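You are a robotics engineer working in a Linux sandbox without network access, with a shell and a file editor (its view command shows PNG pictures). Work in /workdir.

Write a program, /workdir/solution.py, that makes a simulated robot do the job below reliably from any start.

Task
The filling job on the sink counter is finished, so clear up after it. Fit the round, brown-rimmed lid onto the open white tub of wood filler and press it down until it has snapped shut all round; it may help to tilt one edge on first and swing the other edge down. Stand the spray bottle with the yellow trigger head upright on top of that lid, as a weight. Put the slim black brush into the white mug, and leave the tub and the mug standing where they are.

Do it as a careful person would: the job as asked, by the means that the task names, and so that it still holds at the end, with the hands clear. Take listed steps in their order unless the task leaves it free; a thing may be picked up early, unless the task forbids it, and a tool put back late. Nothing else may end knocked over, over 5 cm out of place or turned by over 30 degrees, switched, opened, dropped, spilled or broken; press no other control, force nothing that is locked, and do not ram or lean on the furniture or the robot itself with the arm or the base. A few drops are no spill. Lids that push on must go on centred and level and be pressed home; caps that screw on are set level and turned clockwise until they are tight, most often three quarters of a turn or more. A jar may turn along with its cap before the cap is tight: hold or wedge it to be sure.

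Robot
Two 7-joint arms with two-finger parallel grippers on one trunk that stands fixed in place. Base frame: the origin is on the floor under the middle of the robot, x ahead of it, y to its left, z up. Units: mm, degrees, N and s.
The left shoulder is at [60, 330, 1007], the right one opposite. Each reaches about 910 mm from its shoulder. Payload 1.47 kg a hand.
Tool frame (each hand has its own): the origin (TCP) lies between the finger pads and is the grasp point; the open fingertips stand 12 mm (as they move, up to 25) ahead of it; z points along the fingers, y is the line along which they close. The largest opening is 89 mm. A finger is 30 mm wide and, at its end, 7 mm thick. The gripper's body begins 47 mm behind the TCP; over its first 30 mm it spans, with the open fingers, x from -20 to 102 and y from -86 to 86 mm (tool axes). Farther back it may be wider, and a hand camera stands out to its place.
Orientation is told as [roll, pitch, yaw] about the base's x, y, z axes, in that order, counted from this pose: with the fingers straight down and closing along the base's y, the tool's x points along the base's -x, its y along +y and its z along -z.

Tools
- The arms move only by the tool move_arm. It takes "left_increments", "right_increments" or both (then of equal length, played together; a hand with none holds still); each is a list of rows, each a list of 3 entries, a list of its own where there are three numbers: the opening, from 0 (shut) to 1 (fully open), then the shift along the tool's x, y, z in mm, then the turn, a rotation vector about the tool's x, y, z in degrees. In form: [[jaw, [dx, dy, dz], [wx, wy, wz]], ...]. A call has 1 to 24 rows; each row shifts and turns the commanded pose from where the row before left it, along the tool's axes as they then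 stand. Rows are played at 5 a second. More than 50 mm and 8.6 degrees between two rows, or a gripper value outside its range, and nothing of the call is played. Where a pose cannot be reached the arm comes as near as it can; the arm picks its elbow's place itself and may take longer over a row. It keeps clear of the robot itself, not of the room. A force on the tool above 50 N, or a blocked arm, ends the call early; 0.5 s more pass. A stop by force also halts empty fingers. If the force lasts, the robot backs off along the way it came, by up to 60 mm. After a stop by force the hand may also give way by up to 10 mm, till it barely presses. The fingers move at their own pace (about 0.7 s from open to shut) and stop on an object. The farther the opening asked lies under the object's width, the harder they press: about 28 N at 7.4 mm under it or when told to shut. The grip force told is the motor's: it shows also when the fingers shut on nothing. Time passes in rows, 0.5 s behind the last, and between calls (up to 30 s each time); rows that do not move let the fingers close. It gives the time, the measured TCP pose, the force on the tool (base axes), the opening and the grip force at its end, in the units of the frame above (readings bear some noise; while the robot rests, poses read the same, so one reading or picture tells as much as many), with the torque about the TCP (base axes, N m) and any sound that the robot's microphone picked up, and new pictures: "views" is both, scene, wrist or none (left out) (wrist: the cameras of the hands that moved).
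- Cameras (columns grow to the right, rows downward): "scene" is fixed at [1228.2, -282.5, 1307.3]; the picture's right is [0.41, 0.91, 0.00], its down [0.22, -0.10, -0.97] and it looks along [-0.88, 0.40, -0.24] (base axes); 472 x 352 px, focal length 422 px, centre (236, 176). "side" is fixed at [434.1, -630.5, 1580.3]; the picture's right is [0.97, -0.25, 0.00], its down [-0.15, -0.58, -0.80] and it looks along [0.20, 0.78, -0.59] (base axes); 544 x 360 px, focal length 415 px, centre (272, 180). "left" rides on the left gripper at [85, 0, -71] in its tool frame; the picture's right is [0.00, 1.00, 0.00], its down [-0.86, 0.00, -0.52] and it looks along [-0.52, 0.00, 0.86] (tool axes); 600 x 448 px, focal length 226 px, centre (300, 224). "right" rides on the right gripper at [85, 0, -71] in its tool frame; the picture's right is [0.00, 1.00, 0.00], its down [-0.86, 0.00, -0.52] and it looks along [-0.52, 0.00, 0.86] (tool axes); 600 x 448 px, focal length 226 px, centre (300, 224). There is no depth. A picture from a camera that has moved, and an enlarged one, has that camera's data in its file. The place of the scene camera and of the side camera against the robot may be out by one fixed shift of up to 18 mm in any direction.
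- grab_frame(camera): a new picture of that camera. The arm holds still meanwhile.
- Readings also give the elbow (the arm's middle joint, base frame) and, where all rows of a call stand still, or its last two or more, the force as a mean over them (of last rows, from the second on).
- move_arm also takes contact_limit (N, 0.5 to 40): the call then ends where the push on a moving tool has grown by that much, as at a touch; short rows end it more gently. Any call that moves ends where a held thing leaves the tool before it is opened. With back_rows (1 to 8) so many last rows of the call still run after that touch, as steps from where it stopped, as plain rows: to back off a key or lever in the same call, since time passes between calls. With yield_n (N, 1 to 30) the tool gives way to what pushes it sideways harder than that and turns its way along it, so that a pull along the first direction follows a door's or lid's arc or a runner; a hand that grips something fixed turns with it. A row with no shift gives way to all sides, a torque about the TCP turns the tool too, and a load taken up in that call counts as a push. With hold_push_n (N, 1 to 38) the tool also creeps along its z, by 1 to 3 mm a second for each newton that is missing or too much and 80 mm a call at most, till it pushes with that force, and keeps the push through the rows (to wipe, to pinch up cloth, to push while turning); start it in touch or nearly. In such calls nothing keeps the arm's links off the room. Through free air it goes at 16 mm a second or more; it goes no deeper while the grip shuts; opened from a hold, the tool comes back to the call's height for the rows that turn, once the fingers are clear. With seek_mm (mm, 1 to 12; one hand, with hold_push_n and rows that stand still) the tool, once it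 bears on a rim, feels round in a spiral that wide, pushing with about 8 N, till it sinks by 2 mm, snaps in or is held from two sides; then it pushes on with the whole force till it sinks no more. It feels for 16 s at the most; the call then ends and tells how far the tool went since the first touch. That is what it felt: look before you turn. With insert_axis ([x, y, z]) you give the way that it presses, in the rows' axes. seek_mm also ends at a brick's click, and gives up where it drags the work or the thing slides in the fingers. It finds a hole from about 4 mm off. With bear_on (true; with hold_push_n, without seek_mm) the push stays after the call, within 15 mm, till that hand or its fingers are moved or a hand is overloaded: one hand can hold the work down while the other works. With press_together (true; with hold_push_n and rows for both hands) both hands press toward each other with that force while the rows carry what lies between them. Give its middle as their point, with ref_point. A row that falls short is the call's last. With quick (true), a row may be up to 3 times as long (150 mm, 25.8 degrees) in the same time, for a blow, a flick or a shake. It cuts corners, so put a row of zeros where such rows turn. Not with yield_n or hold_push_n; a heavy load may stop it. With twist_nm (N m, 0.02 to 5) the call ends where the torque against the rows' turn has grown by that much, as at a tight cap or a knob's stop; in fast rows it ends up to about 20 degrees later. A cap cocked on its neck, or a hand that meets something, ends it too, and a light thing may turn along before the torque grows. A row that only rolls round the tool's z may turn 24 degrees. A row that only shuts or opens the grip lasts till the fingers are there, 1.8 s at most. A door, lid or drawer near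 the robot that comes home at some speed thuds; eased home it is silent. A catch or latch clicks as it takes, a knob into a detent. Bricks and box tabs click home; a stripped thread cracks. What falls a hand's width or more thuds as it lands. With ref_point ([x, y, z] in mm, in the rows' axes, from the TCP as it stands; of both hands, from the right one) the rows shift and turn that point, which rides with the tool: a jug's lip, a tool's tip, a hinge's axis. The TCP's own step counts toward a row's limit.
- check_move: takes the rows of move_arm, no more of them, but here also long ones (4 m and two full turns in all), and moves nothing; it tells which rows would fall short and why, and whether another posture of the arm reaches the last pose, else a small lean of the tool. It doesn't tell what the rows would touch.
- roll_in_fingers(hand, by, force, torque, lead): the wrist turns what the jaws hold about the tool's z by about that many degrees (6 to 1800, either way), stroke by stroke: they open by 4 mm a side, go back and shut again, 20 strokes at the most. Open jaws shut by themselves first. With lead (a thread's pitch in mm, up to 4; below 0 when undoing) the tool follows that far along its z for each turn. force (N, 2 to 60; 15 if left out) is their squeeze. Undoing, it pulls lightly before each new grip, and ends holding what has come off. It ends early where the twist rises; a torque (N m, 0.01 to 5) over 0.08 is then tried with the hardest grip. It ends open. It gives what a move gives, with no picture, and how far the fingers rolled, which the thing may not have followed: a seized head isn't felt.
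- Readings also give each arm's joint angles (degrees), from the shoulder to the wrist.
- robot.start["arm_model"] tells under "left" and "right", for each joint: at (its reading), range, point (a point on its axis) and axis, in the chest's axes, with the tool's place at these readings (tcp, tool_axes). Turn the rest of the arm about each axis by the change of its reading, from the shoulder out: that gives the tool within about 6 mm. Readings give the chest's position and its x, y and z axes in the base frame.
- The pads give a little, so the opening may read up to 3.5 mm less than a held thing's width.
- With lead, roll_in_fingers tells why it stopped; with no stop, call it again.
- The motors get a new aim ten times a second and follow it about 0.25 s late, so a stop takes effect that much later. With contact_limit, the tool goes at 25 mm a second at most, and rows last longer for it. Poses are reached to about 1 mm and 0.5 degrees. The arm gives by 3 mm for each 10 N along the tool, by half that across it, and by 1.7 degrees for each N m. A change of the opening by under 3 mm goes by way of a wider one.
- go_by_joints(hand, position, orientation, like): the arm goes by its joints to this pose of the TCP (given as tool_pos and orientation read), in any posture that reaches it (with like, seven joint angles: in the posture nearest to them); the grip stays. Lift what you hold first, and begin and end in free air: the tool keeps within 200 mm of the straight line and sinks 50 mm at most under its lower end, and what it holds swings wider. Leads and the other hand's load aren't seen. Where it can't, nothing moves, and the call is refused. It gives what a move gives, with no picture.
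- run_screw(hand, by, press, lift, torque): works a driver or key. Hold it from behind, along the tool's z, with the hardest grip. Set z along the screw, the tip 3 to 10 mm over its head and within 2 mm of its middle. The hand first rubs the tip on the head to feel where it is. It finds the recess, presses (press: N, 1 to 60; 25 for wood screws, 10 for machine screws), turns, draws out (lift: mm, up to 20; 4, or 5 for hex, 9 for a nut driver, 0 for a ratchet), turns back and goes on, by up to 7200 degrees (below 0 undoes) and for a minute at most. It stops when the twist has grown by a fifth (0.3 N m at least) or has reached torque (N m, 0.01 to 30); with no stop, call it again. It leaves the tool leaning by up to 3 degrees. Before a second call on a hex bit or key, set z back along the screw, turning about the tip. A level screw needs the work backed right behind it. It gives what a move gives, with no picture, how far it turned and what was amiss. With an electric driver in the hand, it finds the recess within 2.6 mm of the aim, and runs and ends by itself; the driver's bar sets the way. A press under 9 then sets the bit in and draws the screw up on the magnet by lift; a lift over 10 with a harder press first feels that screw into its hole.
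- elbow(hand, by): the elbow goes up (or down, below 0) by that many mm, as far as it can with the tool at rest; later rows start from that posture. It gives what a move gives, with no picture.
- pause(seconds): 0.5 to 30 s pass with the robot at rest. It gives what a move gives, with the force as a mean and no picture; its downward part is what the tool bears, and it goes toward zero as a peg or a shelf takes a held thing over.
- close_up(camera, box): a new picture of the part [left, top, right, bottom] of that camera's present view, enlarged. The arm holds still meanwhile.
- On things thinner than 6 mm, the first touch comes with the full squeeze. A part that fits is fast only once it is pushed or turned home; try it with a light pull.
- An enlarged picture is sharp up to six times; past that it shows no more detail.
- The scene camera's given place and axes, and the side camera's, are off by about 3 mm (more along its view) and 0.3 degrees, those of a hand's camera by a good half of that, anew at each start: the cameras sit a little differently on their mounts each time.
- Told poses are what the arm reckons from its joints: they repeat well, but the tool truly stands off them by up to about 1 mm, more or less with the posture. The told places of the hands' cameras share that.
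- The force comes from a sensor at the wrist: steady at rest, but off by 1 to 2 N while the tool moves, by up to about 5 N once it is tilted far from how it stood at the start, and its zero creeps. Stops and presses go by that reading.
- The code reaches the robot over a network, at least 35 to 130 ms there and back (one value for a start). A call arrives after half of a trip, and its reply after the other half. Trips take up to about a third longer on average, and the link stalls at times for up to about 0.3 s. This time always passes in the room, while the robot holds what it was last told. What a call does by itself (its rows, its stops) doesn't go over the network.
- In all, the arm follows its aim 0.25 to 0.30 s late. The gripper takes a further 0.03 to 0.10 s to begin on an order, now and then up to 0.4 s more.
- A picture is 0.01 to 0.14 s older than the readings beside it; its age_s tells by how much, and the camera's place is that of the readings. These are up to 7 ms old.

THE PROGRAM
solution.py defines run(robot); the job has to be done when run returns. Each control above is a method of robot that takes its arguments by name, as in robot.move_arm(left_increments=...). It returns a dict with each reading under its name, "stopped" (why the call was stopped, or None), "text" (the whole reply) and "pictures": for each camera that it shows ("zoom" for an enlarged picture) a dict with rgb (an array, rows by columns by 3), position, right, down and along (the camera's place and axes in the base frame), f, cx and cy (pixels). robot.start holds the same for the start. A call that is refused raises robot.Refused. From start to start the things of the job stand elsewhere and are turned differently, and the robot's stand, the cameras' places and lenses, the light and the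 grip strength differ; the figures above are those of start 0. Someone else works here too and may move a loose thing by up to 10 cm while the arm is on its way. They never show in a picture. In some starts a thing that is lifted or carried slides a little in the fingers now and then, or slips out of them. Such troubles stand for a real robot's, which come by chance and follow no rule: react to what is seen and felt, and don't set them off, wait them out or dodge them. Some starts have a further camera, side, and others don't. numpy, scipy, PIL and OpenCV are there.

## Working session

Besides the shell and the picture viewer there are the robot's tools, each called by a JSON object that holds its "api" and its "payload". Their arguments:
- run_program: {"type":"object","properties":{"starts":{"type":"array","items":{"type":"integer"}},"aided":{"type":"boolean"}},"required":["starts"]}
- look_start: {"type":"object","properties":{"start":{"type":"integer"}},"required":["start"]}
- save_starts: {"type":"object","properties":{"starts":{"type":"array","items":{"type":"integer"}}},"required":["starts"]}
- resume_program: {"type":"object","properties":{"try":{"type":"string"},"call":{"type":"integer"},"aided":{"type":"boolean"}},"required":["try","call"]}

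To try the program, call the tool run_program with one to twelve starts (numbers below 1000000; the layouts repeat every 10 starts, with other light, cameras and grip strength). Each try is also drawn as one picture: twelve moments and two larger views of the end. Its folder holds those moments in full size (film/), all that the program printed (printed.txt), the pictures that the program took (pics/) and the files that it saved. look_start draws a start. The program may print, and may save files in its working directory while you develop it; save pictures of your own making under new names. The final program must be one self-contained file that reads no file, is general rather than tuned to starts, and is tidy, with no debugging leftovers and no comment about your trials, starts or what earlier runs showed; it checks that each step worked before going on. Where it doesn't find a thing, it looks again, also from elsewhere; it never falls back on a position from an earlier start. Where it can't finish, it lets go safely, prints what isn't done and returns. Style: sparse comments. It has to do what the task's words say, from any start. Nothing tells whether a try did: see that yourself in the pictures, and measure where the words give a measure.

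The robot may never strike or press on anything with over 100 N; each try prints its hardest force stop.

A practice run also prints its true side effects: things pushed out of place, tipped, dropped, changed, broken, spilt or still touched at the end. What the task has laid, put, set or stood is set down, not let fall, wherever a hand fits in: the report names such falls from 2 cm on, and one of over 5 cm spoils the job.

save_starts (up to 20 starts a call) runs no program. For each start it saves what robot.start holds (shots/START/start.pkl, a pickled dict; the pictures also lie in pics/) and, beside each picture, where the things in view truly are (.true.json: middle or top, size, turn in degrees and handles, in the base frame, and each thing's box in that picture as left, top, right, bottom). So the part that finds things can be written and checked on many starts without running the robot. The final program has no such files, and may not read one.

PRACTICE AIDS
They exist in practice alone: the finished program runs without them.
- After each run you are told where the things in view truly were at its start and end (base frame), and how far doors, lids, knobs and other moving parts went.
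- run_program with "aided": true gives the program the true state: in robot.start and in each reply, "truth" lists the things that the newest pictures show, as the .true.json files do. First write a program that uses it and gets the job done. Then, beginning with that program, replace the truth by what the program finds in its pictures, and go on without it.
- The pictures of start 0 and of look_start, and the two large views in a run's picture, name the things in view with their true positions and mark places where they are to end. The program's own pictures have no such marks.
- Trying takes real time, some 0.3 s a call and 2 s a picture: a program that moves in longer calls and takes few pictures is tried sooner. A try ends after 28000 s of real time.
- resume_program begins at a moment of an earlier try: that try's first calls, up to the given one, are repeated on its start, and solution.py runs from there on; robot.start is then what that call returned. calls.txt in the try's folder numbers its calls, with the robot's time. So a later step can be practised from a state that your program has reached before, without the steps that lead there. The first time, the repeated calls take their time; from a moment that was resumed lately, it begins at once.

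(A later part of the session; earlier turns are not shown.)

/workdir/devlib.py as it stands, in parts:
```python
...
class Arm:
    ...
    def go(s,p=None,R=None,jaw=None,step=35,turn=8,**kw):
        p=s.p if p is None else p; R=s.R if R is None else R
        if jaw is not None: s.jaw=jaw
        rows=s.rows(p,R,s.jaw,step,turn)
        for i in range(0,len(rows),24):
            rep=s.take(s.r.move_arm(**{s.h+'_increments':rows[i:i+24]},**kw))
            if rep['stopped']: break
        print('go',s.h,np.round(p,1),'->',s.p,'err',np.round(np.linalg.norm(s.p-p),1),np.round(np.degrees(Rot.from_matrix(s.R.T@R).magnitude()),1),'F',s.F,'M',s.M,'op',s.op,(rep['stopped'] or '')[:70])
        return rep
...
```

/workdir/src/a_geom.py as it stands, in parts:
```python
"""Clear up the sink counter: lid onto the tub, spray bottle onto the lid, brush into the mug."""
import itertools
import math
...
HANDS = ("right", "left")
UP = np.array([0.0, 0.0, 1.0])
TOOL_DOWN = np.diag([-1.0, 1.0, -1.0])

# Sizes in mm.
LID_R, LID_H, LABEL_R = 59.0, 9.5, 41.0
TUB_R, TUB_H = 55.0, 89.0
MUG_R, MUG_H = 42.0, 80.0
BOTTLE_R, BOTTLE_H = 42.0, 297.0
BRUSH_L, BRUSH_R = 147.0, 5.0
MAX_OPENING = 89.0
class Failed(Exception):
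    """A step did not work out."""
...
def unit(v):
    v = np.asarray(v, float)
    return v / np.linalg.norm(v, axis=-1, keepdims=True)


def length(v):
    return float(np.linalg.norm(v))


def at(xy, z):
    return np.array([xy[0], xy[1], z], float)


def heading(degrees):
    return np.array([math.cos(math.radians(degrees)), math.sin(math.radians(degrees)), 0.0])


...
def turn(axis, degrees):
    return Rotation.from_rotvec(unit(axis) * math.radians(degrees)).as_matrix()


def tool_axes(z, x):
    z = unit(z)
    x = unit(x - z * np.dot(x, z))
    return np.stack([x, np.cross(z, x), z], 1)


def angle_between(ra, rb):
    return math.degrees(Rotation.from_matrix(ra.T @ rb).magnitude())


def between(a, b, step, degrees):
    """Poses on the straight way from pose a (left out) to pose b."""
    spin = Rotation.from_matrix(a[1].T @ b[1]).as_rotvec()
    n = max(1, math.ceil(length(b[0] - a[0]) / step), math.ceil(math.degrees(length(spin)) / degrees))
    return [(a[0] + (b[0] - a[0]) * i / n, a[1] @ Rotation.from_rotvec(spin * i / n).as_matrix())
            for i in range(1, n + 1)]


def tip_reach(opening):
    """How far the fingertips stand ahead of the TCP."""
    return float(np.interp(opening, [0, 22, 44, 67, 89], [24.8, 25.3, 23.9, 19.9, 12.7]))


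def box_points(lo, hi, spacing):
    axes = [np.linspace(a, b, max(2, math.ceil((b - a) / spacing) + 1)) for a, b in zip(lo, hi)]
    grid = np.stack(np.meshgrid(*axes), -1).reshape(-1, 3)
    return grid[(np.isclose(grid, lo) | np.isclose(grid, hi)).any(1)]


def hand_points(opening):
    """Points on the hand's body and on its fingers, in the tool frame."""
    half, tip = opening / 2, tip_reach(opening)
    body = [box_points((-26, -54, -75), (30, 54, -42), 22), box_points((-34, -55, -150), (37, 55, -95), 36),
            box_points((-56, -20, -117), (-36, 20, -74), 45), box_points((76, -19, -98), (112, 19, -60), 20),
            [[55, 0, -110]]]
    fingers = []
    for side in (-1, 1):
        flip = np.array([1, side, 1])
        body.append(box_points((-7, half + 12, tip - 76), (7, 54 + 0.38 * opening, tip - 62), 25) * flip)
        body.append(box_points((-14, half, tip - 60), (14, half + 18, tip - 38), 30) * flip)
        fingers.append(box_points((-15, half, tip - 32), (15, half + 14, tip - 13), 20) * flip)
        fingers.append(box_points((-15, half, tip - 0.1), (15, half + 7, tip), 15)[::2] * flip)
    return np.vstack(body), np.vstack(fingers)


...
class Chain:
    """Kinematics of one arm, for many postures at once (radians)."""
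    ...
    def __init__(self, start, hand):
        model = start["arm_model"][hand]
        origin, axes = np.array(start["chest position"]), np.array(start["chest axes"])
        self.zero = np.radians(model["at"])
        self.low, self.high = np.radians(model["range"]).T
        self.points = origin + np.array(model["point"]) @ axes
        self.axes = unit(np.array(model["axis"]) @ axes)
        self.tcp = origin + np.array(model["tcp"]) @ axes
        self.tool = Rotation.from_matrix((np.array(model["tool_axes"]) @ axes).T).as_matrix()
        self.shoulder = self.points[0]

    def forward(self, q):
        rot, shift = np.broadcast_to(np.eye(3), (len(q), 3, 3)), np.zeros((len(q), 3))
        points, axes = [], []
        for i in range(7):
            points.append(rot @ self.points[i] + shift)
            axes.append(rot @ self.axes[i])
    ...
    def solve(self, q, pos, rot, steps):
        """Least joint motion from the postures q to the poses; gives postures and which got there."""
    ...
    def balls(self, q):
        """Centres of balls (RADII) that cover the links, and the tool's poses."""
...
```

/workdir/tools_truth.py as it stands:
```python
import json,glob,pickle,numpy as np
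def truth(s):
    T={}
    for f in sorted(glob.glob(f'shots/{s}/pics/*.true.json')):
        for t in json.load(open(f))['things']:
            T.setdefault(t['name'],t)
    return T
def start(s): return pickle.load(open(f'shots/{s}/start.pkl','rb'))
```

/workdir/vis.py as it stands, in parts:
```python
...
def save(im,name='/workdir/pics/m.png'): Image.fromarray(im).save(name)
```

```bash
cd /workdir; head -c 4200 runs/008_start7/printed.txt
```

```text
[-0.4 -0.3  0.4] [-0.1 -0.1 -0.1] 0.16
[-0.3  0.2  0.6] [-0.4  0.4  0.3] 0.21
[-0.   0.8  0.1] [-0.  -0.1  0.3] 0.1
[-0.5 -0.4 -0.2] [-0.1  0.1  0. ] 0.18
[-0.3 -0.3  0.3] [-0.1 -0.3  0.2] 0.3
[0.1 1.  0.7] [-0.1  0.8  0.2] 0.25
972 [ 519.9 -120.1  972.2] [0.2 0.1 0.1] [ 519.9 -120.2  972.3] [ 0.3 -0.1  0.1]
969 [ 520.1 -120.1  969.5] [0.2 0.2 0.3] [ 520.1 -120.1  969.5] [0.2 0.2 0.1]
966 [ 520.2 -120.1  969.5] [-1.8 -0.9  5.3] [ 520.2 -120.1  969.5] [-2.  -1.   5.3]
963 [ 520.2 -120.1  969.4] [-4.2 -2.1 10.1] [ 520.2 -120.1  969.4] [-4.3 -2.  10.1]
960 [ 520.1 -120.1  969.4] [-6.6 -3.  15. ] [ 520.1 -120.1  969.4] [-6.5 -3.  15. ]
957 [ 520.1 -120.1  969.4] [-8.8 -4.  19.9] [ 520.1 -120.1  969.4] [-8.7 -4.1 20. ]
954 [ 520.1 -120.1  969.4] [-10.9  -5.1  24.8] [ 520.1 -120.1  969.4] [-11.   -5.1  24.9]
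951 [ 520.1 -120.1  969.4] [-13.1  -6.   29.8] [ 520.1 -120.1  969.4] [-13.1  -6.   29.9]
clock: 40.0
left_tool_pos: [383.5, 73.0, 1216.3]
left_orientation: [0.0, -0.1, 0.0]
left_ft_force: [0.2, -0.2, 0.2]
left_moment: [0.03, 0.03, 0.0]
left_opening: 88.7
left_grasp_force: 0.1
left_joint angles: [34.4, -5.4, 3.6, 81.1, 0.3, 104.2, -142.0]
left_elbow: [79.1, 312.9, 1304.1]
right_tool_pos:
1111 [ 519.5 -119.9 1110.8]
[  66.3    6.7  -43.7   85.9    2.5   87.9 -127.1] [62.1, 6.0, -38.8, 86.1, 1.5, 87.7, -126.5] [ 0.1 -0.5  0.2] 1.4000000000000057 None clock: 45.2
[ 62.1  -4.  -38.8  96.1  41.5  67.7 -66.5] [59.6, -3.9, -36.5, 96.1, 42.0, 67.8, -66.8] [-0.3  0.   0.5] 1.8999999999999986 None clock: 47.1
[ 29.6  -3.9 -26.5  96.1  72.   37.8  23.2] [34.4, -4.1, -31.0, 96.2, 71.7, 37.4, 23.3] [ 0.1  0.1 -1.1] 2.5 None clock: 49.6
[ 34.4  -4.1 -31.   96.2 -58.3  37.4  23.3] [23.0, -3.7, -20.3, 96.4, -57.3, 36.7, 23.0] [ 0.  -0.3 -0.3] 3.3999999999999986 None clock: 53.0
{'stopped': None, 'clock': 54.0, 'left_tool_pos': [384.5, 73.2, 1216.1], 'left_orientation': [0.0, 0.0, 0.0], 'left_ft_force': [0.0, 0.0, 0.0], 'left_mean force': [0.15, -0.05, 0.2], 'left_moment': [0.0, 0.0, 0.01], 'left_opening': 88.7, 'left_grasp_force': 0.1, 'left_joint angles': [34.4, -5.4, 3.6, 81.1, 0.3, 104.2, -142.0], 'left_elbow': [79.1, 312.9, 1304.1], 'right_tool_pos': [683.9, -379.4, 1302.7], 'right_orientation': [58.0, 45.2, -143.3], 'right_ft_force': [-0.6, 2.4, -2.6], 'right_mean force': [-0.44, 2.51, -2.48], 'right_moment': [-0.33, -0.34, -0.24], 'right_opening': 0.0, 'right_grasp_force': 18.8, 'right_joint angles': [23.1, -3.8, -20.3, 96.4, -57.3, 36.7, 23.1], 'right_elbow': [95.1, -335.1, 1303.0], "right joints allow a turn about the tool's z of": [150.0, -190.0], 'chest position': [-0.0, -0.0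, 1006.8], 'chest axes': [[1.0, 0.0, 0.0], [0.0, 1.0, 0.0], [0.0, 0.0, 1.0]], 'pictures': {}}
{'stopped': None, 'text': "right hand would fall short: row 1 (row 1: the arm would meet the robot's body; short by 415.0 mm and 0.0 degrees; no clear posture reaches the last pose from here)", 'right hand would fall short': "row 1 (row 1: the arm would meet the robot's body; short by 415.0 mm and 0.0 degrees; no clear posture reaches the last pose from here)", 'truth': [{'name': 'wood filler tub', 'centre': [714.0, -143.0, 990.0], 'size': [110.0, 110.0, 89.0], 'yaw': 45.0, 'tilt': 0, 'foot_top_z': [945.0, 1034.0]}, {'name': 'spray bottle of green cleaner', 'centre': [695.0, 175.0, 1064.0], 'size': [84.0, 82.0, 238.0], 'yaw': -45.0, 'tilt': 0, 'foot_top_z': [945.0, 1183.0]}, {'name': 'lid', 'centre': [613.0, -245.0, 950.0], 'size': [118.0, 118.0, 10.0], 'yaw': -45.0, 'tilt': 0, 'foot_top_z': [945.0, 954.0]}, {'name': 'black detail brush', 'centre': [658.0, -60.0, 949.0], 'size': [147.0, 23.0, 10.0], 'yaw': 51.0, 'tilt': 1, 'foot_top_z': [944.0, 955.0]}, {'name': 'enamel mug', 'centre': [774.0, 27.0, 985.0], 'size': [118.0, 86.0, 80.0], 'yaw': -42.0, 'tilt': 0, 'foot_top_z': [945.0, 1025.0], 'handles': [[816.0, -11.0, 996.0]]}, {'name': 'spray trigger', 'centre': [675.0, 195.0, 1196.0], 'handles': [[672.0, 197.0, 1184.0]], 'moves': 'turns', 'axis': [-0.71, -0.71, 0.0], 'pivot': [677.0, 192.0, 1222.0], 'now': -0.0, 'shut_open': [0.0, 18.0]}, {'name': 'spray head', 'centre': [690.0, 180.0, 1100.0], 'size': [65.0, 33.0, 284.0], 'yaw': -45.0, 'tilt': 0, 'foot_top_z': [958.
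```

```bash
cd /workdir; cat > src/b_room.py <<'E'


class Counter:
    """The sink counter; u runs along the wall and v towards it, from the corner of the slanting front edge."""

    EDGE = heading(125.2)
    INWARD = heading(35.2)
    EDGE_LENGTH, LEFT_END, SINK_U, SINK_V, WALL_V = 615.0, -355.0, 85.0, 33.0, 578.0

    def __init__(self, corner, degrees):
        self.corner, self.degrees = np.array(corner, float), degrees
        self.top = self.corner[2]
        self.axes = turn(UP, degrees)
        self.edge, self.inward = self.axes @ self.EDGE, self.axes @ self.INWARD

    def local(self, points):
        return (points - self.corner) @ self.axes

    def inset(self, points):
        """How far inside the front edge."""
        return (points - self.corner) @ self.inward

    def margin(self, points):
        """How far inside the outline of the flat top."""
        u, v, _ = np.moveaxis(self.local(points), -1, 0)
        return np.min([self.inset(points), v, u - self.LEFT_END, self.SINK_U - u, self.WALL_V - v], 0)

    def top_distance(self, points):
        u, v, h = np.moveaxis(self.local(points), -1, 0)
        outside = np.max([-self.inset(points) - 6 * (h < -4), -v - 6, self.LEFT_END - u], 0)
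        return np.minimum(corner_distance(outside, h), corner_distance(np.maximum(self.SINK_U - u, -v), h - 9))

    def wall_distance(self, points):
        u, v, h = np.moveaxis(self.local(points), -1, 0)
        jamb = corner_distance(u - self.LEFT_END - 20, self.WALL_V - 35 - v)
        tap = corner_distance(np.maximum(270 - u, 320 - v), h - 170)
        return np.min([self.WALL_V - v, jamb, tap], 0)


def corner_distance(a, b):
    """Signed distance from the region where both a and b are negative."""
    return np.hypot(np.maximum(a, 0), np.maximum(b, 0)) + np.minimum(np.maximum(a, b), 0)
E
cat > src/c_vision.py <<'E'


# ---------------------------------------------------------------- vision

class View:
    """A picture as log brightness, redness and yellowness, with its camera."""

    def __init__(self, picture, on_hand, opening=MAX_OPENING):
        self.picture, self.on_hand = picture, on_hand
        self.eye = np.asarray(picture["position"], float)
        self.axes = np.array([picture["right"], picture["down"], picture["along"]], float)
        self.f, self.centre = picture["f"], np.array([picture["cx"], picture["cy"]], float)
        red, green, blue = np.moveaxis(np.log(picture["rgb"].astype(np.float32) + 6), -1, 0)
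        self.image = np.dstack([(red + green + blue) / 3, red - green, green - blue])
        self.size = np.array(self.image.shape[1::-1])
        self.free = np.ones(self.image.shape[:2], np.float32)
        if on_hand:
            self.blank_hand(opening)

    def blank_hand(self, opening):
        half, tip = opening / 2, tip_reach(opening)
        parts = [box_points((-30, -56, -70), (33, 56, -39), 200)]
        for flip in ([1, 1, 1], [1, -1, 1]):
            parts.append(box_points((-17, half - 2, tip - 45), (17, half + 16, tip + 2), 200) * flip)
            parts.append(np.vstack([box_points((-17, half - 2, tip - 60), (17, half + 20, tip - 32), 200),
                                    box_points((-9, 40, -75), (9, 58 + 0.38 * opening, tip - 60), 200)]) * flip)
        for part in parts:
            seen = (part - CAMERA_PLACE) @ CAMERA_AXES.T
            pixels = seen[:, :2] / np.maximum(seen[:, 2:], 5) * self.f + self.centre
            cv2.fillConvexPoly(self.free, cv2.convexHull(pixels.astype(np.int32)), 0)

    def pixels(self, points):
        seen = (points - self.eye) @ self.axes.T
        depth = seen[..., 2:]
        return np.where(depth > 10, seen[..., :2] / np.maximum(depth, 10) * self.f + self.centre, -1e4)

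    def rays(self, pixels):
        flat = (np.asarray(pixels, float) - self.centre) / self.f
        return unit(flat @ self.axes[:2] + self.axes[2])

    def scale(self, point):
        """Pixels a millimetre."""
        return self.f / max(10.0, (point - self.eye) @ self.axes[2])

    def sample(self, points, blur=0.0):
        """Features at a 2-D array of points, and where they are in view."""
        image = cv2.GaussianBlur(self.image, (0, 0), blur) if blur > 0.4 else self.image
        where = (self.pixels(points) - 0.5).astype(np.float32)
        values = cv2.remap(image, where, None, cv2.INTER_LINEAR, borderMode=cv2.BORDER_REPLICATE)
        return values, cv2.remap(self.free, where, None, cv2.INTER_NEAREST)

    def plan(self, middle, reach, cell):
        """The level plane through middle as seen from above: features, where in view, and the places."""
        steps = np.arange(-round(reach / cell), round(reach / cell) + 1) * cell
        places = middle + np.stack([*np.meshgrid(steps, steps, indexing="ij"), np.zeros((len(steps),) * 2)], -1)
        return *self.sample(places, 0.45 * cell * self.scale(middle)), places


def counter_lines():
    """Points on the counter's edges, the way across in which they get lighter, and their weights."""
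    lines = [(Counter.EDGE * 10, Counter.EDGE * (Counter.EDGE_LENGTH - 10), Counter.INWARD, 1.0),
             (at((Counter.SINK_U + 4, 50), 0), at((Counter.SINK_U + 4, 560), 0), heading(0), 0.8),
             (at((Counter.SINK_U - 3, 50), 0), at((Counter.SINK_U - 3, 560), 0), heading(180), 0.5),
             (at((110, Counter.SINK_V + 2), 0), at((400, Counter.SINK_V + 2), 0), heading(90), 0.5)]
    points, normals = [], []
    for a, b, normal, weight in lines:
        n = round(length(b - a) / 12)
        points.append(np.linspace(a, b, n))
        normals.append(np.tile(normal * weight, (n, 1)))
    return np.vstack(points)[:, :2], np.vstack(normals)[:, :2]


def slope_map(views, middle, reach, cell, blur):
    """Mean over the views of the clipped brightness slope on the plane."""
    total, count = 0.0, 0.5
    for view in views:
        values, seen, _ = view.plan(middle, reach, cell)
        slope = np.dstack(np.gradient(cv2.GaussianBlur(values[..., 0], (0, 0), blur / cell))) * blur / cell
        slope /= np.linalg.norm(slope, axis=2, keepdims=True) + 0.06
        seen = cv2.erode(seen, np.ones((7, 7)))[..., None]
        total, count = total + slope * seen, count + seen
    return total / np.sqrt(count)


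def find_counter(views, middle, things):
    """Search for the counter's edges in the plane through middle, such that it bears the things."""
    points, normals = counter_lines()
    cell, reach = 5.0, 900.0
    slopes = slope_map(views, middle, reach, cell, 5.0)
    n, span = round(reach / cell), 130
    steps = np.arange(-span, span + 1) * cell
    corners = middle + np.stack([*np.meshgrid(steps, steps, indexing="ij"), np.zeros((len(steps),) * 2)], -1)
    slopes = np.pad(slopes, ((span, span), (span, span), (0, 0))).astype(np.float32)
    best = (-np.inf, None)
    for degrees in np.arange(-180, 180, 1.0):
        probe = Counter(np.zeros(3), degrees)
        allowed = probe.inset(-corners) < -150
        if not allowed.any():
            continue
        for thing in things:
            allowed &= probe.margin(thing - corners) > -10
        if not allowed.any():
            continue
        rows, columns = np.nonzero(allowed)
        spin = probe.axes[:2, :2]
        shifts = np.round(points @ spin.T / cell).astype(int) + n
        found = slopes[rows[:, None] + shifts[:, 0], columns[:, None] + shifts[:, 1]]
        scores = np.einsum("ijk,jk->i", found, normals @ spin.T)
        i = scores.argmax()
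        if scores[i] > best[0]:
            best = (scores[i], Counter(corners[rows[i], columns[i]], degrees))
    return best[1], best[0] / len(points)


def fit_counter(views, counter):
    """Refine the counter's place on sharper edges."""
    points, normals = counter_lines()
    middle, reach, cell = counter.corner + counter.axes @ [0, 280, 0], 520.0, 1.5
    pivot = np.array([-80.0, 200.0])
    for blur, span in ((4.0, 8.0), (2.0, 3.0)):
        slopes = slope_map(views, middle, reach, cell, blur)

        def moved(x):
            spin = turn(UP, counter.degrees + x[2] / 5)
            return Counter(counter.corner + (counter.axes - spin) @ at(pivot, 0) + at(x, 0), counter.degrees + x[2] / 5)

        def misfit(x):
            trial = moved(x)
            spin = trial.axes[:2, :2]
            index = ((points @ spin.T + (trial.corner - middle)[:2]) / cell + round(reach / cell)).T
            found = np.stack([ndimage.map_coordinates(slopes[..., k], index, order=1) for k in (0, 1)], 1)
            return -np.sum(found * (normals @ spin.T)) / len(points)

        start = min(itertools.product(np.linspace(-span, span, 5), repeat=3), key=lambda x: misfit(np.array(x)))
        simplex = np.array(start) + np.vstack([np.zeros(3), np.eye(3) * 1.5])
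        fit = optimize.minimize(misfit, start, method="Nelder-Mead", options={"initial_simplex": simplex, "xatol": 0.1})
        counter = moved(fit.x)
    return counter, -fit.fun
E
python3 - <<'E'
import re
s=open('/workdir/src/a_geom.py').read()
s=s.replace('''TOOL_DOWN = np.diag([-1.0, 1.0, -1.0])
''','''TOOL_DOWN = np.diag([-1.0, 1.0, -1.0])
CAMERA_PLACE = np.array([85.0, 0.0, -71.0])
CAMERA_AXES = np.array([[0.0, 1.0, 0.0], [-0.856, 0.0, -0.517], [-0.517, 0.0, 0.856]])
''')
open('/workdir/src/a_geom.py','w').write(s)
E
cat > build.sh <<'E'
#!/bin/bash
cd /workdir; cat src/[a-y]_*.py > lib.py
E
chmod +x build.sh; ./build.sh
cat > t_counter.py <<'E'
from lib import *
from tools_truth import *
import time,vis
ims=[]
for s in range(20):
    S=start(s); T=truth(s); t=time.time()
    views=[View(p,c in HANDS) for c,p in S['pictures'].items() if c!='side']
    th=[at(T[n]['centre'],945) for n in ('lid','wood filler tub','spray bottle of green cleaner')]
    c,sc=find_counter(views,th[0],th[:1]); t1=time.time()
    c2,sc2=fit_counter([v for v in views if v.on_hand],c)
    print(s,c.corner,c.degrees,round(sc,2),c2.corner.round(1),round(c2.degrees,2),round(sc2,2),'lid',c2.local(th[0]).round(0),c2.inset(th[0]).round(1),round(t1-t,1),round(time.time()-t1,1))
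    if s in (0,4,3,6):
        v=[v for v in views if v.on_hand][0]; im=v.picture['rgb'].copy(); im[v.free==0]//=2; im[v.free==0,2]+=80
        P,N=counter_lines()
        for p in v.pixels(c2.corner+np.c_[P,np.zeros(len(P))]@c2.axes.T): cv2.circle(im,tuple(int(x) for x in p),1,(255,0,0),-1)
        ims.append(im)
vis.save(np.vstack([np.hstack(ims[:2]),np.hstack(ims[2:])]))
E
python3 t_counter.py
```

```text
0 [ 436. -318.  945.] -46.0 0.34 [ 434.7 -321.2  945. ] -45.69 0.4 lid [ 25. 180.   0.] 124.2 3.8 0.2
1 [ 440. -388.  945.] -45.0 0.36 [ 443.7 -383.9  945. ] -44.45 0.32 lid [-37. 168.   0.] 66.7 3.4 0.2
2 [ 414. -342.  945.] -45.0 0.48 [ 400.4 -356.3  945. ] -45.49 0.47 lid [  1. 179.   0.] 104.3 3.7 0.2
3 [ 410. -345.  945.] -45.0 0.31 [ 399.9 -354.3  945. ] -45.68 0.38 lid [-15. 141.   0.] 68.7 4.4 0.3
4 [  85. -534.  945.] -91.0 0.28 [  94.2 -535.6  945. ] -90.2 0.34 lid [ 23. 166.   0.] 114.2 4.9 0.3
5 [ 402. -354.  945.] -46.0 0.42 [ 402.7 -355.7  945. ] -45.66 0.45 lid [ 17. 178.   0.] 116.7 3.9 0.3
6 [ 396. -409.  945.] -45.0 0.32 [ 396.  -417.3  945. ] -44.62 0.31 lid [-11. 225.   0.] 120.5 4.7 0.3
7 [ 473. -350.  945.] -46.0 0.42 [ 471.3 -359.1  945. ] -45.05 0.34 lid [ 19. 181.   0.] 120.1 3.8 0.2
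8 [ 373. -391.  945.] -45.0 0.46 [ 369.8 -387.6  945. ] -45.46 0.49 lid [ 21. 173.   0.] 116.9 3.7 0.2
9 [ 406. -355.  945.] -45.0 0.4 [ 403.4 -353.6  945. ] -45.53 0.38 lid [-16. 146.   0.] 70.7 3.5 0.2
10 [ 441. -323.  945.] -45.0 0.36 [ 434.8 -315.2  945. ] -45.64 0.35 lid [ 29. 176.   0.] 125.2 3.8 0.3
11 [ 440. -383.  945.] -45.0 0.44 [ 433.4 -388.8  945. ] -45.08 0.46 lid [-35. 178.   0.] 74.2 3.6 0.3
12 [ 409. -362.  945.] -45.0 0.38 [ 407.5 -361.4  945. ] -44.91 0.37 lid [ -5. 177.   0.] 97.9 3.5 0.2
13 [ 400. -355.  945.] -46.0 0.4 [ 400.  -355.5  945. ] -45.48 0.41 lid [-16. 142.   0.] 68.9 3.6 0.2
14 [ 130. -509.  945.] -90.0 0.28 [ 149.1 -496.8  945. ] -89.99 0.19 lid [ 62. 111.   0.] 114.7 3.9 0.3
15 [ 402. -355.  945.] -46.0 0.34 [ 403.8 -358.1  945. ] -45.09 0.41 lid [ 17. 178.   0.] 116.7 4.1 0.3
16 [ 406. -349.  945.] -46.0 0.48 [ 403.2 -354.5  945. ] -45.23 0.41 lid [ 26. 176.   0.] 122.2 4.1 0.2
17 [ 473. -360.  945.] -45.0 0.39 [ 465.7 -355.1  945. ] -45.61 0.35 lid [ 24. 182.   0.] 125.0 4.0 0.2
18 [ 383. -376.  945.] -45.0 0.43 [ 371.8 -396.8  945. ] -44.87 0.35 lid [ 15. 178.   0.] 114.8 3.6 0.3
19 [ 401. -355.  945.] -46.0 0.4 [ 399.  -358.8  945. ] -45.41 0.46 lid [-16. 153.   0.] 74.4 3.9 0.2
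```

View /workdir/pics/m.png

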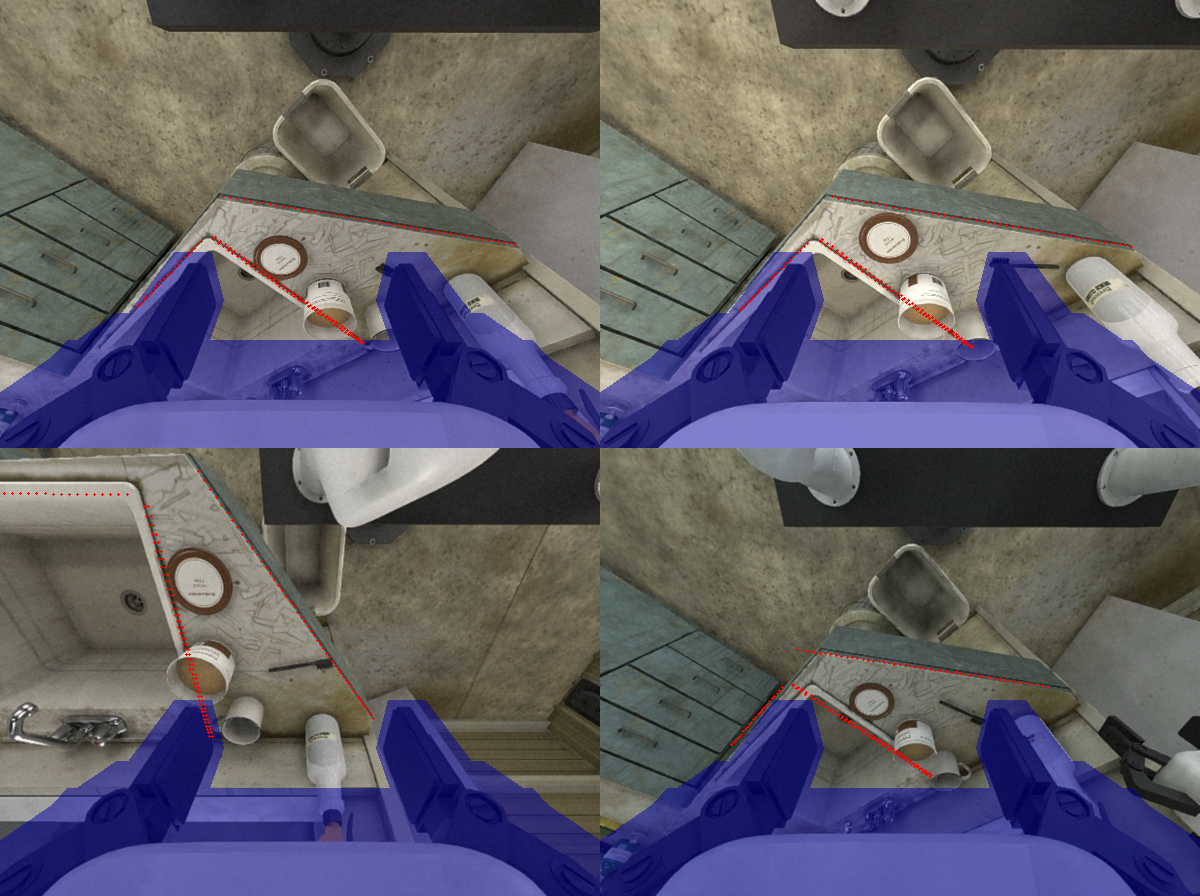

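```bash
cd /workdir; cat >> src/b_room.py <<'E'


class Room:
    """The counter and the things on it, each by the middle of its foot."""

    SHAPES = {"lid": [(LID_R, 0, LID_H)], "tub": [(TUB_R, 0, TUB_H)], "mug": [(MUG_R + 2, 0, MUG_H), (76, 0, 70)],
              "bottle": [(BOTTLE_R, 0, 172), (26, 172, 225), (46, 225, BOTTLE_H)]}

    def __init__(self):
        self.counter = None
        self.things = {}
        self.brush_axis = None

    def thing_distance(self, name, points):
        offset = points - self.things[name]
        if name == "brush":
            along = np.clip(offset @ self.brush_axis, -BRUSH_L / 2, BRUSH_L / 2)
            return np.linalg.norm(offset - along[..., None] * self.brush_axis, axis=-1) - 2 * BRUSH_R
        out, h = np.hypot(offset[..., 0], offset[..., 1]), offset[..., 2]
        return np.min([corner_distance(out - r, np.maximum(low - h, h - high)) for r, low, high in self.SHAPES[name]], 0)

    def distance(self, points, skip=()):
        x, y, z = np.moveaxis(points, -1, 0)
        found = [np.hypot(x + 135, y) - 35, corner_distance(x - 170, z - 750),
                 corner_distance(np.hypot(x - 60, np.abs(y) - 330) - 65, z - 980)]
        if self.counter:
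            found.append(self.counter.wall_distance(points))
            if "counter" not in skip:
                found.append(self.counter.top_distance(points))
        found += [self.thing_distance(name, points) for name in self.things if name not in skip]
        return np.min(found, 0)
E
cat > src/d_motion.py <<'E'


# ---------------------------------------------------------------- motion

class Stop:
    """A pose on a way, with the opening, the load and the things it may touch on the way to it."""

    def __init__(self, pos, rot, opening, touch=(), load=None):
        self.pose, self.opening, self.touch, self.load = (pos, rot), opening, tuple(touch), load


class Load:
    """A held thing, as points in the tool frame."""

    def __init__(self, name, points, pose):
        self.name, self.points = name, (points - pose[0]) @ pose[1]


class Way:
    """One way to do a step: its stops, a cost, and whatever the step wants to keep with it."""

    def __init__(self, arm, stops, cost=0.0, **notes):
        self.arm, self.stops, self.cost, self.posture = arm, stops, cost, None
        self.__dict__.update(notes)


class Arm:
    def __init__(self, robot, room, hand):
        self.robot, self.room, self.hand = robot, room, hand
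        self.chain = Chain(robot.start, hand)
        self.other = self.load = None
        self.random = np.random.default_rng(0)
        self.read(robot.start)
        self.aim, self.asked = (self.pos, self.rot), min(self.opening, MAX_OPENING)

    def read(self, reply):
        self.reply = reply
        self.pos = np.array(reply[self.hand + "_tool_pos"], float)
        self.rot = Rotation.from_euler("xyz", reply[self.hand + "_orientation"], degrees=True).as_matrix() @ TOOL_DOWN
        self.force = np.array(reply[self.hand + "_ft_force"], float)
        self.opening = reply[self.hand + "_opening"]
        self.posture = np.radians(reply[self.hand + "_joint angles"])
        return reply

    # Clearance

    def bulk(self):
        """Balls that cover this arm, its hand and its load as they stand."""
        centres = self.chain.balls(self.posture[None])[0][0]
        extra = np.array([[0, 0, -115], [0, 0, -65], [0, 0, 0], [92, 0, -78]])
        radii = [70, 60 + 0.35 * self.opening, 28 + 0.4 * self.opening, 32]
        if self.load:
            extra = np.vstack([extra, self.load.points[::3]])
            radii += [20] * len(self.load.points[::3])
        return np.vstack([centres, self.pos + extra @ self.rot.T]), np.concatenate([Chain.RADII, radii])

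    def other_distance(self, points):
        centres, radii = self.other.bulk()
        flat = points.reshape(-1, 3)
        squares = (flat ** 2).sum(1)[:, None] - 2 * flat @ centres.T + (centres ** 2).sum(1)
        return (np.sqrt(np.maximum(squares, 0)) - radii).min(1).reshape(points.shape[:-1]) - 10

    def hand_clearance(self, pos, rot, opening, touch=(), load=None):
        held = (load.name,) if load else ()
        body, fingers = hand_points(round(opening))
        parts = [(body, held), (fingers, touch + held)] + ([(load.points, touch + held)] if load else [])
        least = np.full(len(pos), np.inf)
        for points, skip in parts:
            placed = pos[:, None] + points @ rot.transpose(0, 2, 1)
            least = np.minimum(least, self.room.distance(placed, skip).min(1))
            least = np.minimum(least, self.other_distance(placed[:, ::3]).min(1))
        return least

    def link_clearance(self, q, load=None):
        centres, tcp, tool = self.chain.balls(q)
        outer, radii = centres[:, 3:], Chain.RADII[3:]
        skip = (load.name,) if load else ()
        least = (np.minimum(self.room.distance(outer, skip), self.other_distance(outer)) - radii).min(1)
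        hand = tcp[:, None] + np.array([[0, 0, -250], [0, 0, -100], [0, 0, -10], [92, 0, -78]]) @ tool.transpose(0, 2, 1)
        gaps = np.linalg.norm(hand[:, :, None] - centres[:, None, :4], axis=3) - Chain.RADII[:4]
        least = np.minimum(least, (gaps - np.array([60, 70, 50, 35])[:, None]).min((1, 2)))
        fold = np.linalg.norm(hand[:, 1:, None] - centres[:, None, 4:6], axis=3) - Chain.RADII[4:6]
        return np.minimum(least, (fold - np.array([62, 50, 35])[:, None]).min((1, 2)))

    def clearance(self, q):
        """Room around the whole arm as it is now equipped, in these postures."""
        tcp, tool = self.chain.forward(q)[:2]
        return np.minimum(self.link_clearance(q, self.load) + 15,
                          self.hand_clearance(tcp, tool, max(self.asked, self.opening), (), self.load))

    # Planning

    def trace(self, stops):
        """The poses along the stops, and the hand's least clearance on them."""
        poses, least = [], np.inf
        for before, stop in zip([None] + stops, stops):
            part = between(before.pose, stop.pose, 30, 10) if before else [stop.pose]
            pos, rot = (np.array(column) for column in zip(*part))
            least = min(least, self.hand_clearance(pos, rot, stop.opening, stop.touch, stop.load).min())
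            poses += part
        return poses, least

    def rate(self, ways, from_here):
        """Give each way its best first posture and a worth; -inf where the arm cannot follow it."""
        seeds = self.posture[None] if from_here else np.vstack([self.posture, self.chain.seeds(self.random, 11)])
        owner = np.repeat(np.arange(len(ways)), len(seeds))
        longest = max(len(way.poses) for way in ways)
        padded = [way.poses + way.poses[-1:] * (longest - len(way.poses)) for way in ways]
        pos = np.array([[pose[0] for pose in poses] for poses in padded])
        rot = np.array([[pose[1] for pose in poses] for poses in padded])
        q, fine = self.chain.solve(np.tile(seeds, (len(ways), 1)), pos[owner, 0], rot[owner, 0], 30)
        first, room, slack = q, np.full(len(q), 40.0), np.full(len(q), 25.0)
        held = next((stop.load for stop in ways[0].stops if stop.load), None)
        for i in range(longest):
            q, first, owner, room, slack = (a[fine] for a in (q, first, owner, room, slack))
            if not len(q):
                break
            before = q
            q, fine = self.chain.solve(q, pos[owner, i], rot[owner, i], 5)
            room, slack = np.minimum(room, self.link_clearance(q, held)), np.minimum(slack, self.chain.slack(q))
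            fine &= (room > 0) & (slack > 2) & (np.abs(q - before).max(1) < 0.6)
        for way in ways:
            way.worth = -np.inf
        for i in np.nonzero(fine[:len(q)])[0]:
            way = ways[owner[i]]
            worth = way.merit + 0.5 * room[i] + 0.8 * slack[i] - 1.5 * length(first[i] - self.posture)
            if worth > way.worth:
                way.worth, way.posture = worth, first[i]

    def route(self, goal):
        """Postures to pass on a free way to the goal, or None."""
        start = self.posture
        near = np.minimum(self.clearance(np.array([start, goal])) - 3, 30)

        def free(path):
            q = np.vstack([np.linspace(a, b, math.ceil(np.abs(b - a).max() / 0.06) + 1) for a, b in zip(path, path[1:])])
            need = np.minimum(near[0] + 40 * np.abs(q - start).max(1), near[1] + 40 * np.abs(q - goal).max(1))
            need = np.minimum(need, 30)
            return all((self.clearance(q[part]) >= need[part]).all() for part in (slice(None, None, 6), slice(None)))

        def backed(q):
            tcp, tool = self.chain.forward(np.tile(q, (24, 1)))[:2]
            shift = self.random.uniform(0, 1, (24, 3)) * [160, 220, 150]
            home = unit(at(self.chain.shoulder - tcp[0], 0))
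            tcp = tcp - tool[:, :, 2] * shift[:, :1] + UP * shift[:, 1:2] + home * shift[:, 2:]
            moved, fine = self.chain.solve(np.tile(q, (24, 1)), tcp, tool, 12)
            return [p for p in moved[fine] if free([q, p])] + [q]

        if free([start, goal]):
            return [goal]
        outs, ins = backed(start), backed(goal)
        for spread in (0.0, 0.3, 0.6, 1.0):
            paths = []
            for _ in range(60):
                a, b = outs[self.random.integers(len(outs))], ins[self.random.integers(len(ins))]
                via = np.clip((a + b) / 2 + self.random.normal(0, spread, 7), self.chain.low + 0.1, self.chain.high - 0.1)
                paths.append([start, a, via, b, goal] if spread else [start, a, b, goal])
            for path in sorted(paths, key=lambda path: np.linalg.norm(np.diff(path, axis=0), axis=1).sum()):
                if free(path):
                    return path[1:]
        return None

    # Acting

    def travel(self, path, pose):
        """Go through the postures, in hops short enough to keep to the planned way, and end at the pose."""
        hops = []
        for a, b in zip([self.posture] + path, path):
            hops += list(np.linspace(a, b, math.ceil(np.abs(b - a).max() / 0.9) + 1)[1:])
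        for hop in hops:
            pos, rot = (part[0] for part in self.chain.forward(hop[None])[:2])
            angles = Rotation.from_matrix(rot @ TOOL_DOWN).as_euler("xyz", degrees=True)
            try:
                reply = self.read(self.robot.go_by_joints(hand=self.hand, position=pos.tolist(),
                                                          orientation=angles.tolist(), like=np.degrees(hop).tolist()))
            except self.robot.Refused:
                tcp, tool = self.chain.forward(np.linspace(self.posture, hop, 8)[1:])[:2]
                self.move(*zip(tcp, tool))
                continue
            self.aim = (pos, rot)
            if reply["stopped"] or length(self.pos - pos) > 5:
                self.aim = (self.pos, self.rot)
                raise Failed(f"the {self.hand} arm was stopped on its way")
        if length(self.aim[0] - pose[0]) > 0.7 or angle_between(self.aim[1], pose[1]) > 0.3:
            self.move(pose)

    def play(self, poses, step, degrees, **options):
        """Send the hand along the poses; tells whether it went all the way."""
        way = []
        for pose in poses:
            way += between(way[-1] if way else self.aim, pose, step, degrees)
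        for i in range(0, len(way), 24):
            part = [self.aim] + way[i:i + 24]
            rows = [[self.asked / MAX_OPENING, (a[1].T @ (b[0] - a[0])).tolist(),
                     Rotation.from_matrix(a[1].T @ b[1]).as_rotvec(degrees=True).tolist()] for a, b in zip(part, part[1:])]
            reply = self.read(self.robot.move_arm(**{self.hand + "_increments": rows}, **options))
            if reply["stopped"] or "out of reach" in reply["text"] or length(self.pos - part[-1][0]) > 40:
                self.aim = (self.pos, self.rot)
                return False
            self.aim = part[-1]
        return True

    def move(self, *poses, step=30, degrees=7):
        if not self.play(poses, step, degrees):
            raise Failed(f"the {self.hand} hand did not get there ({self.reply['stopped'] or 'out of reach'})")

    def shift(self, by, step=30):
        self.move((self.aim[0] + by, self.aim[1]), step=step)

    def feel(self, by, limit=2.0, step=1.5):
        """Shift until something is met; tells whether it was."""
        start, rot = self.aim
        if self.play([(start + by, rot)], step, 5, contact_limit=limit):
            return False
        if not self.reply["stopped"]:
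            raise Failed(f"the {self.hand} hand is at the end of its reach")
        self.aim = (start + unit(by) * (unit(by) @ (self.pos - start)), rot)
        return True

    def grip(self, opening):
        self.asked = float(opening)
        self.play([self.aim], 1, 1)
        return self.opening

    def weigh(self):
        """The steady force on the tool."""
        reply = self.read(self.robot.pause(seconds=0.6))
        return np.array(reply.get(self.hand + "_mean force", self.force), float)


def best_ways(ways, need=6.0, from_here=False):
    """The ways that are free and within reach, best first."""
    for way in ways:
        way.poses, clearance = way.arm.trace(way.stops)
        way.merit = min(clearance, 25) * 1.5 - way.cost if clearance >= need else -np.inf
    ways = sorted((way for way in ways if way.merit > -np.inf), key=lambda way: -way.merit)
    good = []
    for i in range(0, len(ways), 60):
        for arm in {way.arm.hand: way.arm for way in ways[i:i + 60]}.values():
            arm.rate([way for way in ways[i:i + 60] if way.arm is arm], from_here)
        good += [way for way in ways[i:i + 60] if way.worth > -np.inf]
        if len(good) > 5 and max(way.worth for way in good) > ways[i:i + 60][-1].merit + 28:
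            break
    return sorted(good, key=lambda way: -way.worth)


def begin(ways, what, need=6.0):
    """Take the best way that can be got to, and go to its first stop."""
    for way in best_ways(ways, need)[:8]:
        arm, first = way.arm, way.stops[0]
        asked, arm.asked = arm.asked, arm.asked if arm.load else max(arm.asked, first.opening)
        path = arm.route(way.posture)
        arm.asked = asked
        if path:
            if not arm.load and abs(arm.asked - first.opening) > 1:
                arm.grip(first.opening)
            arm.travel(path, first.pose)
            return way
    raise Failed(f"no free way to {what}")
E
python3 - <<'E'
s=open('/workdir/src/a_geom.py').read()
s=s.replace('import itertools','import functools\nimport itertools')
s=s.replace('def hand_points(','@functools.lru_cache(None)\ndef hand_points(')
s=s.replace('''        self.shoulder = self.points[0]
''','''        self.shoulder = self.points[0]
        self.low[3] = math.radians(28)  # the elbow is straight a little below this

    def seeds(self, random, count):
        middle, spread = np.radians([[0, 10, 0, 90, 0, 45, 0], [90, 45, 70, 30, 160, 100, 160]])
        return middle + spread * random.uniform(-1, 1, (count, 7))
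''')
open('/workdir/src/a_geom.py','w').write(s)
E
./build.sh
cat > devworld.py <<'E'
from lib import *
CORN={0:(435,-319),1:(432,-385),2:(405,-359),3:(400,-355),4:(94,-535),5:(403,-356),6:(403,-354),7:(470,-357),8:(372,-390),9:(401,-356)}
BOT={0:(662,207),1:(617,182),2:(611,188),3:(572,175),4:(615,-320),5:(624,175),6:(630,169),7:(695,175),8:(590,138),9:(578,181)}
NAMES={'lid':'lid','tub':'wood filler tub','mug':'enamel mug','bottle':'spray bottle of green cleaner','brush':'black detail brush'}
def set_truth(room,T):
    for k,n in NAMES.items():
        if n in T:
            room.things[k]=at(T[n]['centre'],T[n]['foot_top_z'][0])
            if k=='brush': room.brush_axis=heading(T[n]['yaw']); room.things[k][2]+=5
def make(robot,T):
    room=Room(); b=np.array(T[NAMES['bottle']]['centre'][:2])
    k=min(BOT,key=lambda k:length(b-BOT[k]))
    room.counter=Counter(at(CORN[k],945),-90.2 if k==4 else -45.2); set_truth(room,T)
    arms=[Arm(robot,room,h) for h in HANDS]; arms[0].other,arms[1].other=arms[1],arms[0]
    return room,arms
class Fake:
    def __init__(s,start): s.start=start
def park(arm):
    sg=1 if arm.hand=='left' else -1
    q,ok=arm.chain.solve(arm.posture[None],np.array([200,sg*480,1300.]),turn(UP,sg*30)@TOOL_DOWN,30)
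    arm.posture=q[0]; p,R=arm.chain.forward(q)[:2]; arm.pos,arm.rot=p[0],R[0]; arm.aim=(p[0],R[0])
E
cat > t_pinch.py <<'E'
from devworld import *
from tools_truth import *
import time
np.set_printoptions(precision=0,suppress=True)
def ring(c,r,n=12): return np.array([c+heading(a)*r for a in np.arange(0,360,360/n)])
for s in (0,3,4,7,8):
    room,arms=make(Fake(start(s)),truth(s)); C=room.counter; lid=room.things['lid']; tub=room.things['tub']
    for a in arms: park(a)
    s0=(lid-C.corner)@C.edge
    for arm in arms:
      for side in (-1,1):
        line=''
        for al in range(-60,61,15):
            ways=[]
            spot=C.corner+C.edge*s0+C.inward*20; room.things['lid']=spot
            z=turn(UP,al)@C.inward; R=tool_axes(z,np.cross(UP,z)*side)
            g=turn(UP,al*.6)@C.inward
            p=spot-g*(LID_R-10)-z*25+UP*4.7
            load=Load('lid',np.vstack([ring(spot,59),ring(spot+UP*9,59)]),(p,R))
            up=UP*130+C.inward*40
            tilt=turn(np.cross(UP,g),15)
            st=[Stop(p-z*40+UP*70,R,36),Stop(p-z*40,R,36),Stop(p,R,36,('lid',)),Stop(p+UP*30,R,10,('counter',),load),Stop(p+up,R,10,(),load),Stop(tub+UP*130+(p-spot),R,10,(),load),Stop(tub+UP*100+tilt@(p-spot),tilt@R,10,('tub',),load)]
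            w=Way(arm,st); r=best_ways([w],3)
            line+=' %4d:%5.0f/%4.0f'%(al,arm.trace(st)[1],r[0].worth-r[0].merit if r else -99)
        print(s,arm.hand[0],'%2d'%side,line)
E
time python3 t_pinch.py
```

```text
0 r -1   -60:    1/ -99  -45:    8/  29  -30:   14/  32  -15:   19/  35    0:   24/  22   15:   19/ -99   30:   14/ -99   45:    8/ -99   60:   -3/ -99
0 r  1   -60:  -14/ -99  -45:   -1/ -99  -30:   14/  34  -15:   19/  34    0:   24/  20   15:   19/ -99   30:   14/ -99   45:    8/ -99   60:    1/ -99
0 l -1   -60:    1/ -99  -45:    8/  10  -30:   14/  26  -15:   19/  29    0:   24/  34   15:   19/ -99   30:   14/ -99   45:    8/ -99   60:   -3/ -99
0 l  1   -60:  -14/ -99  -45:   -1/ -99  -30:   14/  10  -15:   19/  31    0:   24/  36   15:   19/ -99   30:   14/ -99   45:    8/ -99   60:    1/ -99
3 r -1   -60:    1/ -99  -45:    8/  36  -30:   14/  36  -15:   19/  28    0:   24/ -99   15:   19/ -99   30:   14/ -99   45:    8/ -99   60:    1/ -99
3 r  1   -60:  -14/ -99  -45:   -1/ -99  -30:   14/  34  -15:   19/  27    0:   24/ -99   15:   19/ -99   30:   14/ -99   45:    8/ -99   60:    1/ -99
3 l -1   -60:    1/ -99  -45:    8/   6  -30:   14/  28  -15:   19/  33    0:   24/  31   15:   19/ -99   30:   14/ -99   45:    8/ -99   60:    1/ -99
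3 l  1   -60:  -14/ -99  -45:   -1/ -99  -30:   14/  18  -15:   19/  36    0:   24/  31   15:   19/ -99   30:   14/ -99   45:    8/ -99   60:    1/ -99
4 r -1   -60:    1/ -99  -45:  -22/ -99  -30:  -49/ -99  -15:  -49/ -99    0:  -60/ -99   15:  -48/ -99   30:  -50/ -99   45:  -12/ -99   60:    1/ -99
4 r  1   -60:  -14/ -99  -45:   -1/ -99  -30:    1/ -99  -15:  -41/ -99    0:  -63/ -99   15:  -49/ -99   30:  -49/ -99   45:  -49/ -99   60:  -33/ -99
4 l -1   -60:    1/ -99  -45:  -24/ -99  -30:  -63/ -99  -15:  -70/ -99    0:  -73/ -99   15:  -63/ -99   30:  -63/ -99   45:  -23/ -99   60:    1/ -99
4 l  1   -60:  -14/ -99  -45:   -1/ -99  -30:  -10/ -99  -15:  -52/ -99    0:  -75/ -99   15:  -62/ -99   30:  -64/ -99   45:  -60/ -99   60:  -41/ -99
7 r -1   -60:    1/ -99  -45:    8/  28  -30:   14/  32  -15:   19/  34    0:   24/  20   15:   19/ -99   30:   14/ -99   45:    8/  14   60:   -7/ -99
7 r  1   -60:  -14/ -99  -45:   -1/ -99  -30:   14/  34  -15:   19/  31    0:   24/  17   15:   19/ -99   30:   14/ -99   45:    8/  15   60:    1/ -99
7 l -1   -60:    1/ -99  -45:    8/  25  -30:   14/  26  -15:   19/  31    0:   24/  33   15:   19/ -99   30:   14/ -99   45:    8/ -99   60:   -7/ -99
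7 l  1   -60:  -14/ -99  -45:   -1/ -99  -30:   14/  18  -15:   19/  34    0:   24/  33   15:   19/ -99   30:   14/ -99   45:    8/ -99   60:    1/ -99
8 r -1   -60:    1/ -99  -45:    8/  36  -30:   14/  36  -15:   19/  22    0:   24/ -99   15:   19/ -99   30:   14/ -99   45:    8/ -99   60:   -4/ -99
8 r  1   -60:  -14/ -99  -45:   -1/ -99  -30:   14/  33  -15:   19/  20    0:   24/ -99   15:   19/ -99   30:   14/ -99   45:    8/ -99   60:    1/ -99
8 l -1   -60:    1/ -99  -45:    8/ -99  -30:   14/  21  -15:   19/  33    0:   24/  16   15:   17/ -99   30:   14/ -99   45:    8/ -99   60:   -4/ -99
8 l  1   -60:  -14/ -99  -45:   -1/ -99  -30:   14/  17  -15:   19/  18    0:   24/  15   15:   18/ -99   30:   14/ -99   45:    8/ -99   60:    1/ -99
real	0m9.244s
user	0m9.098s
sys	0m0.136s
```

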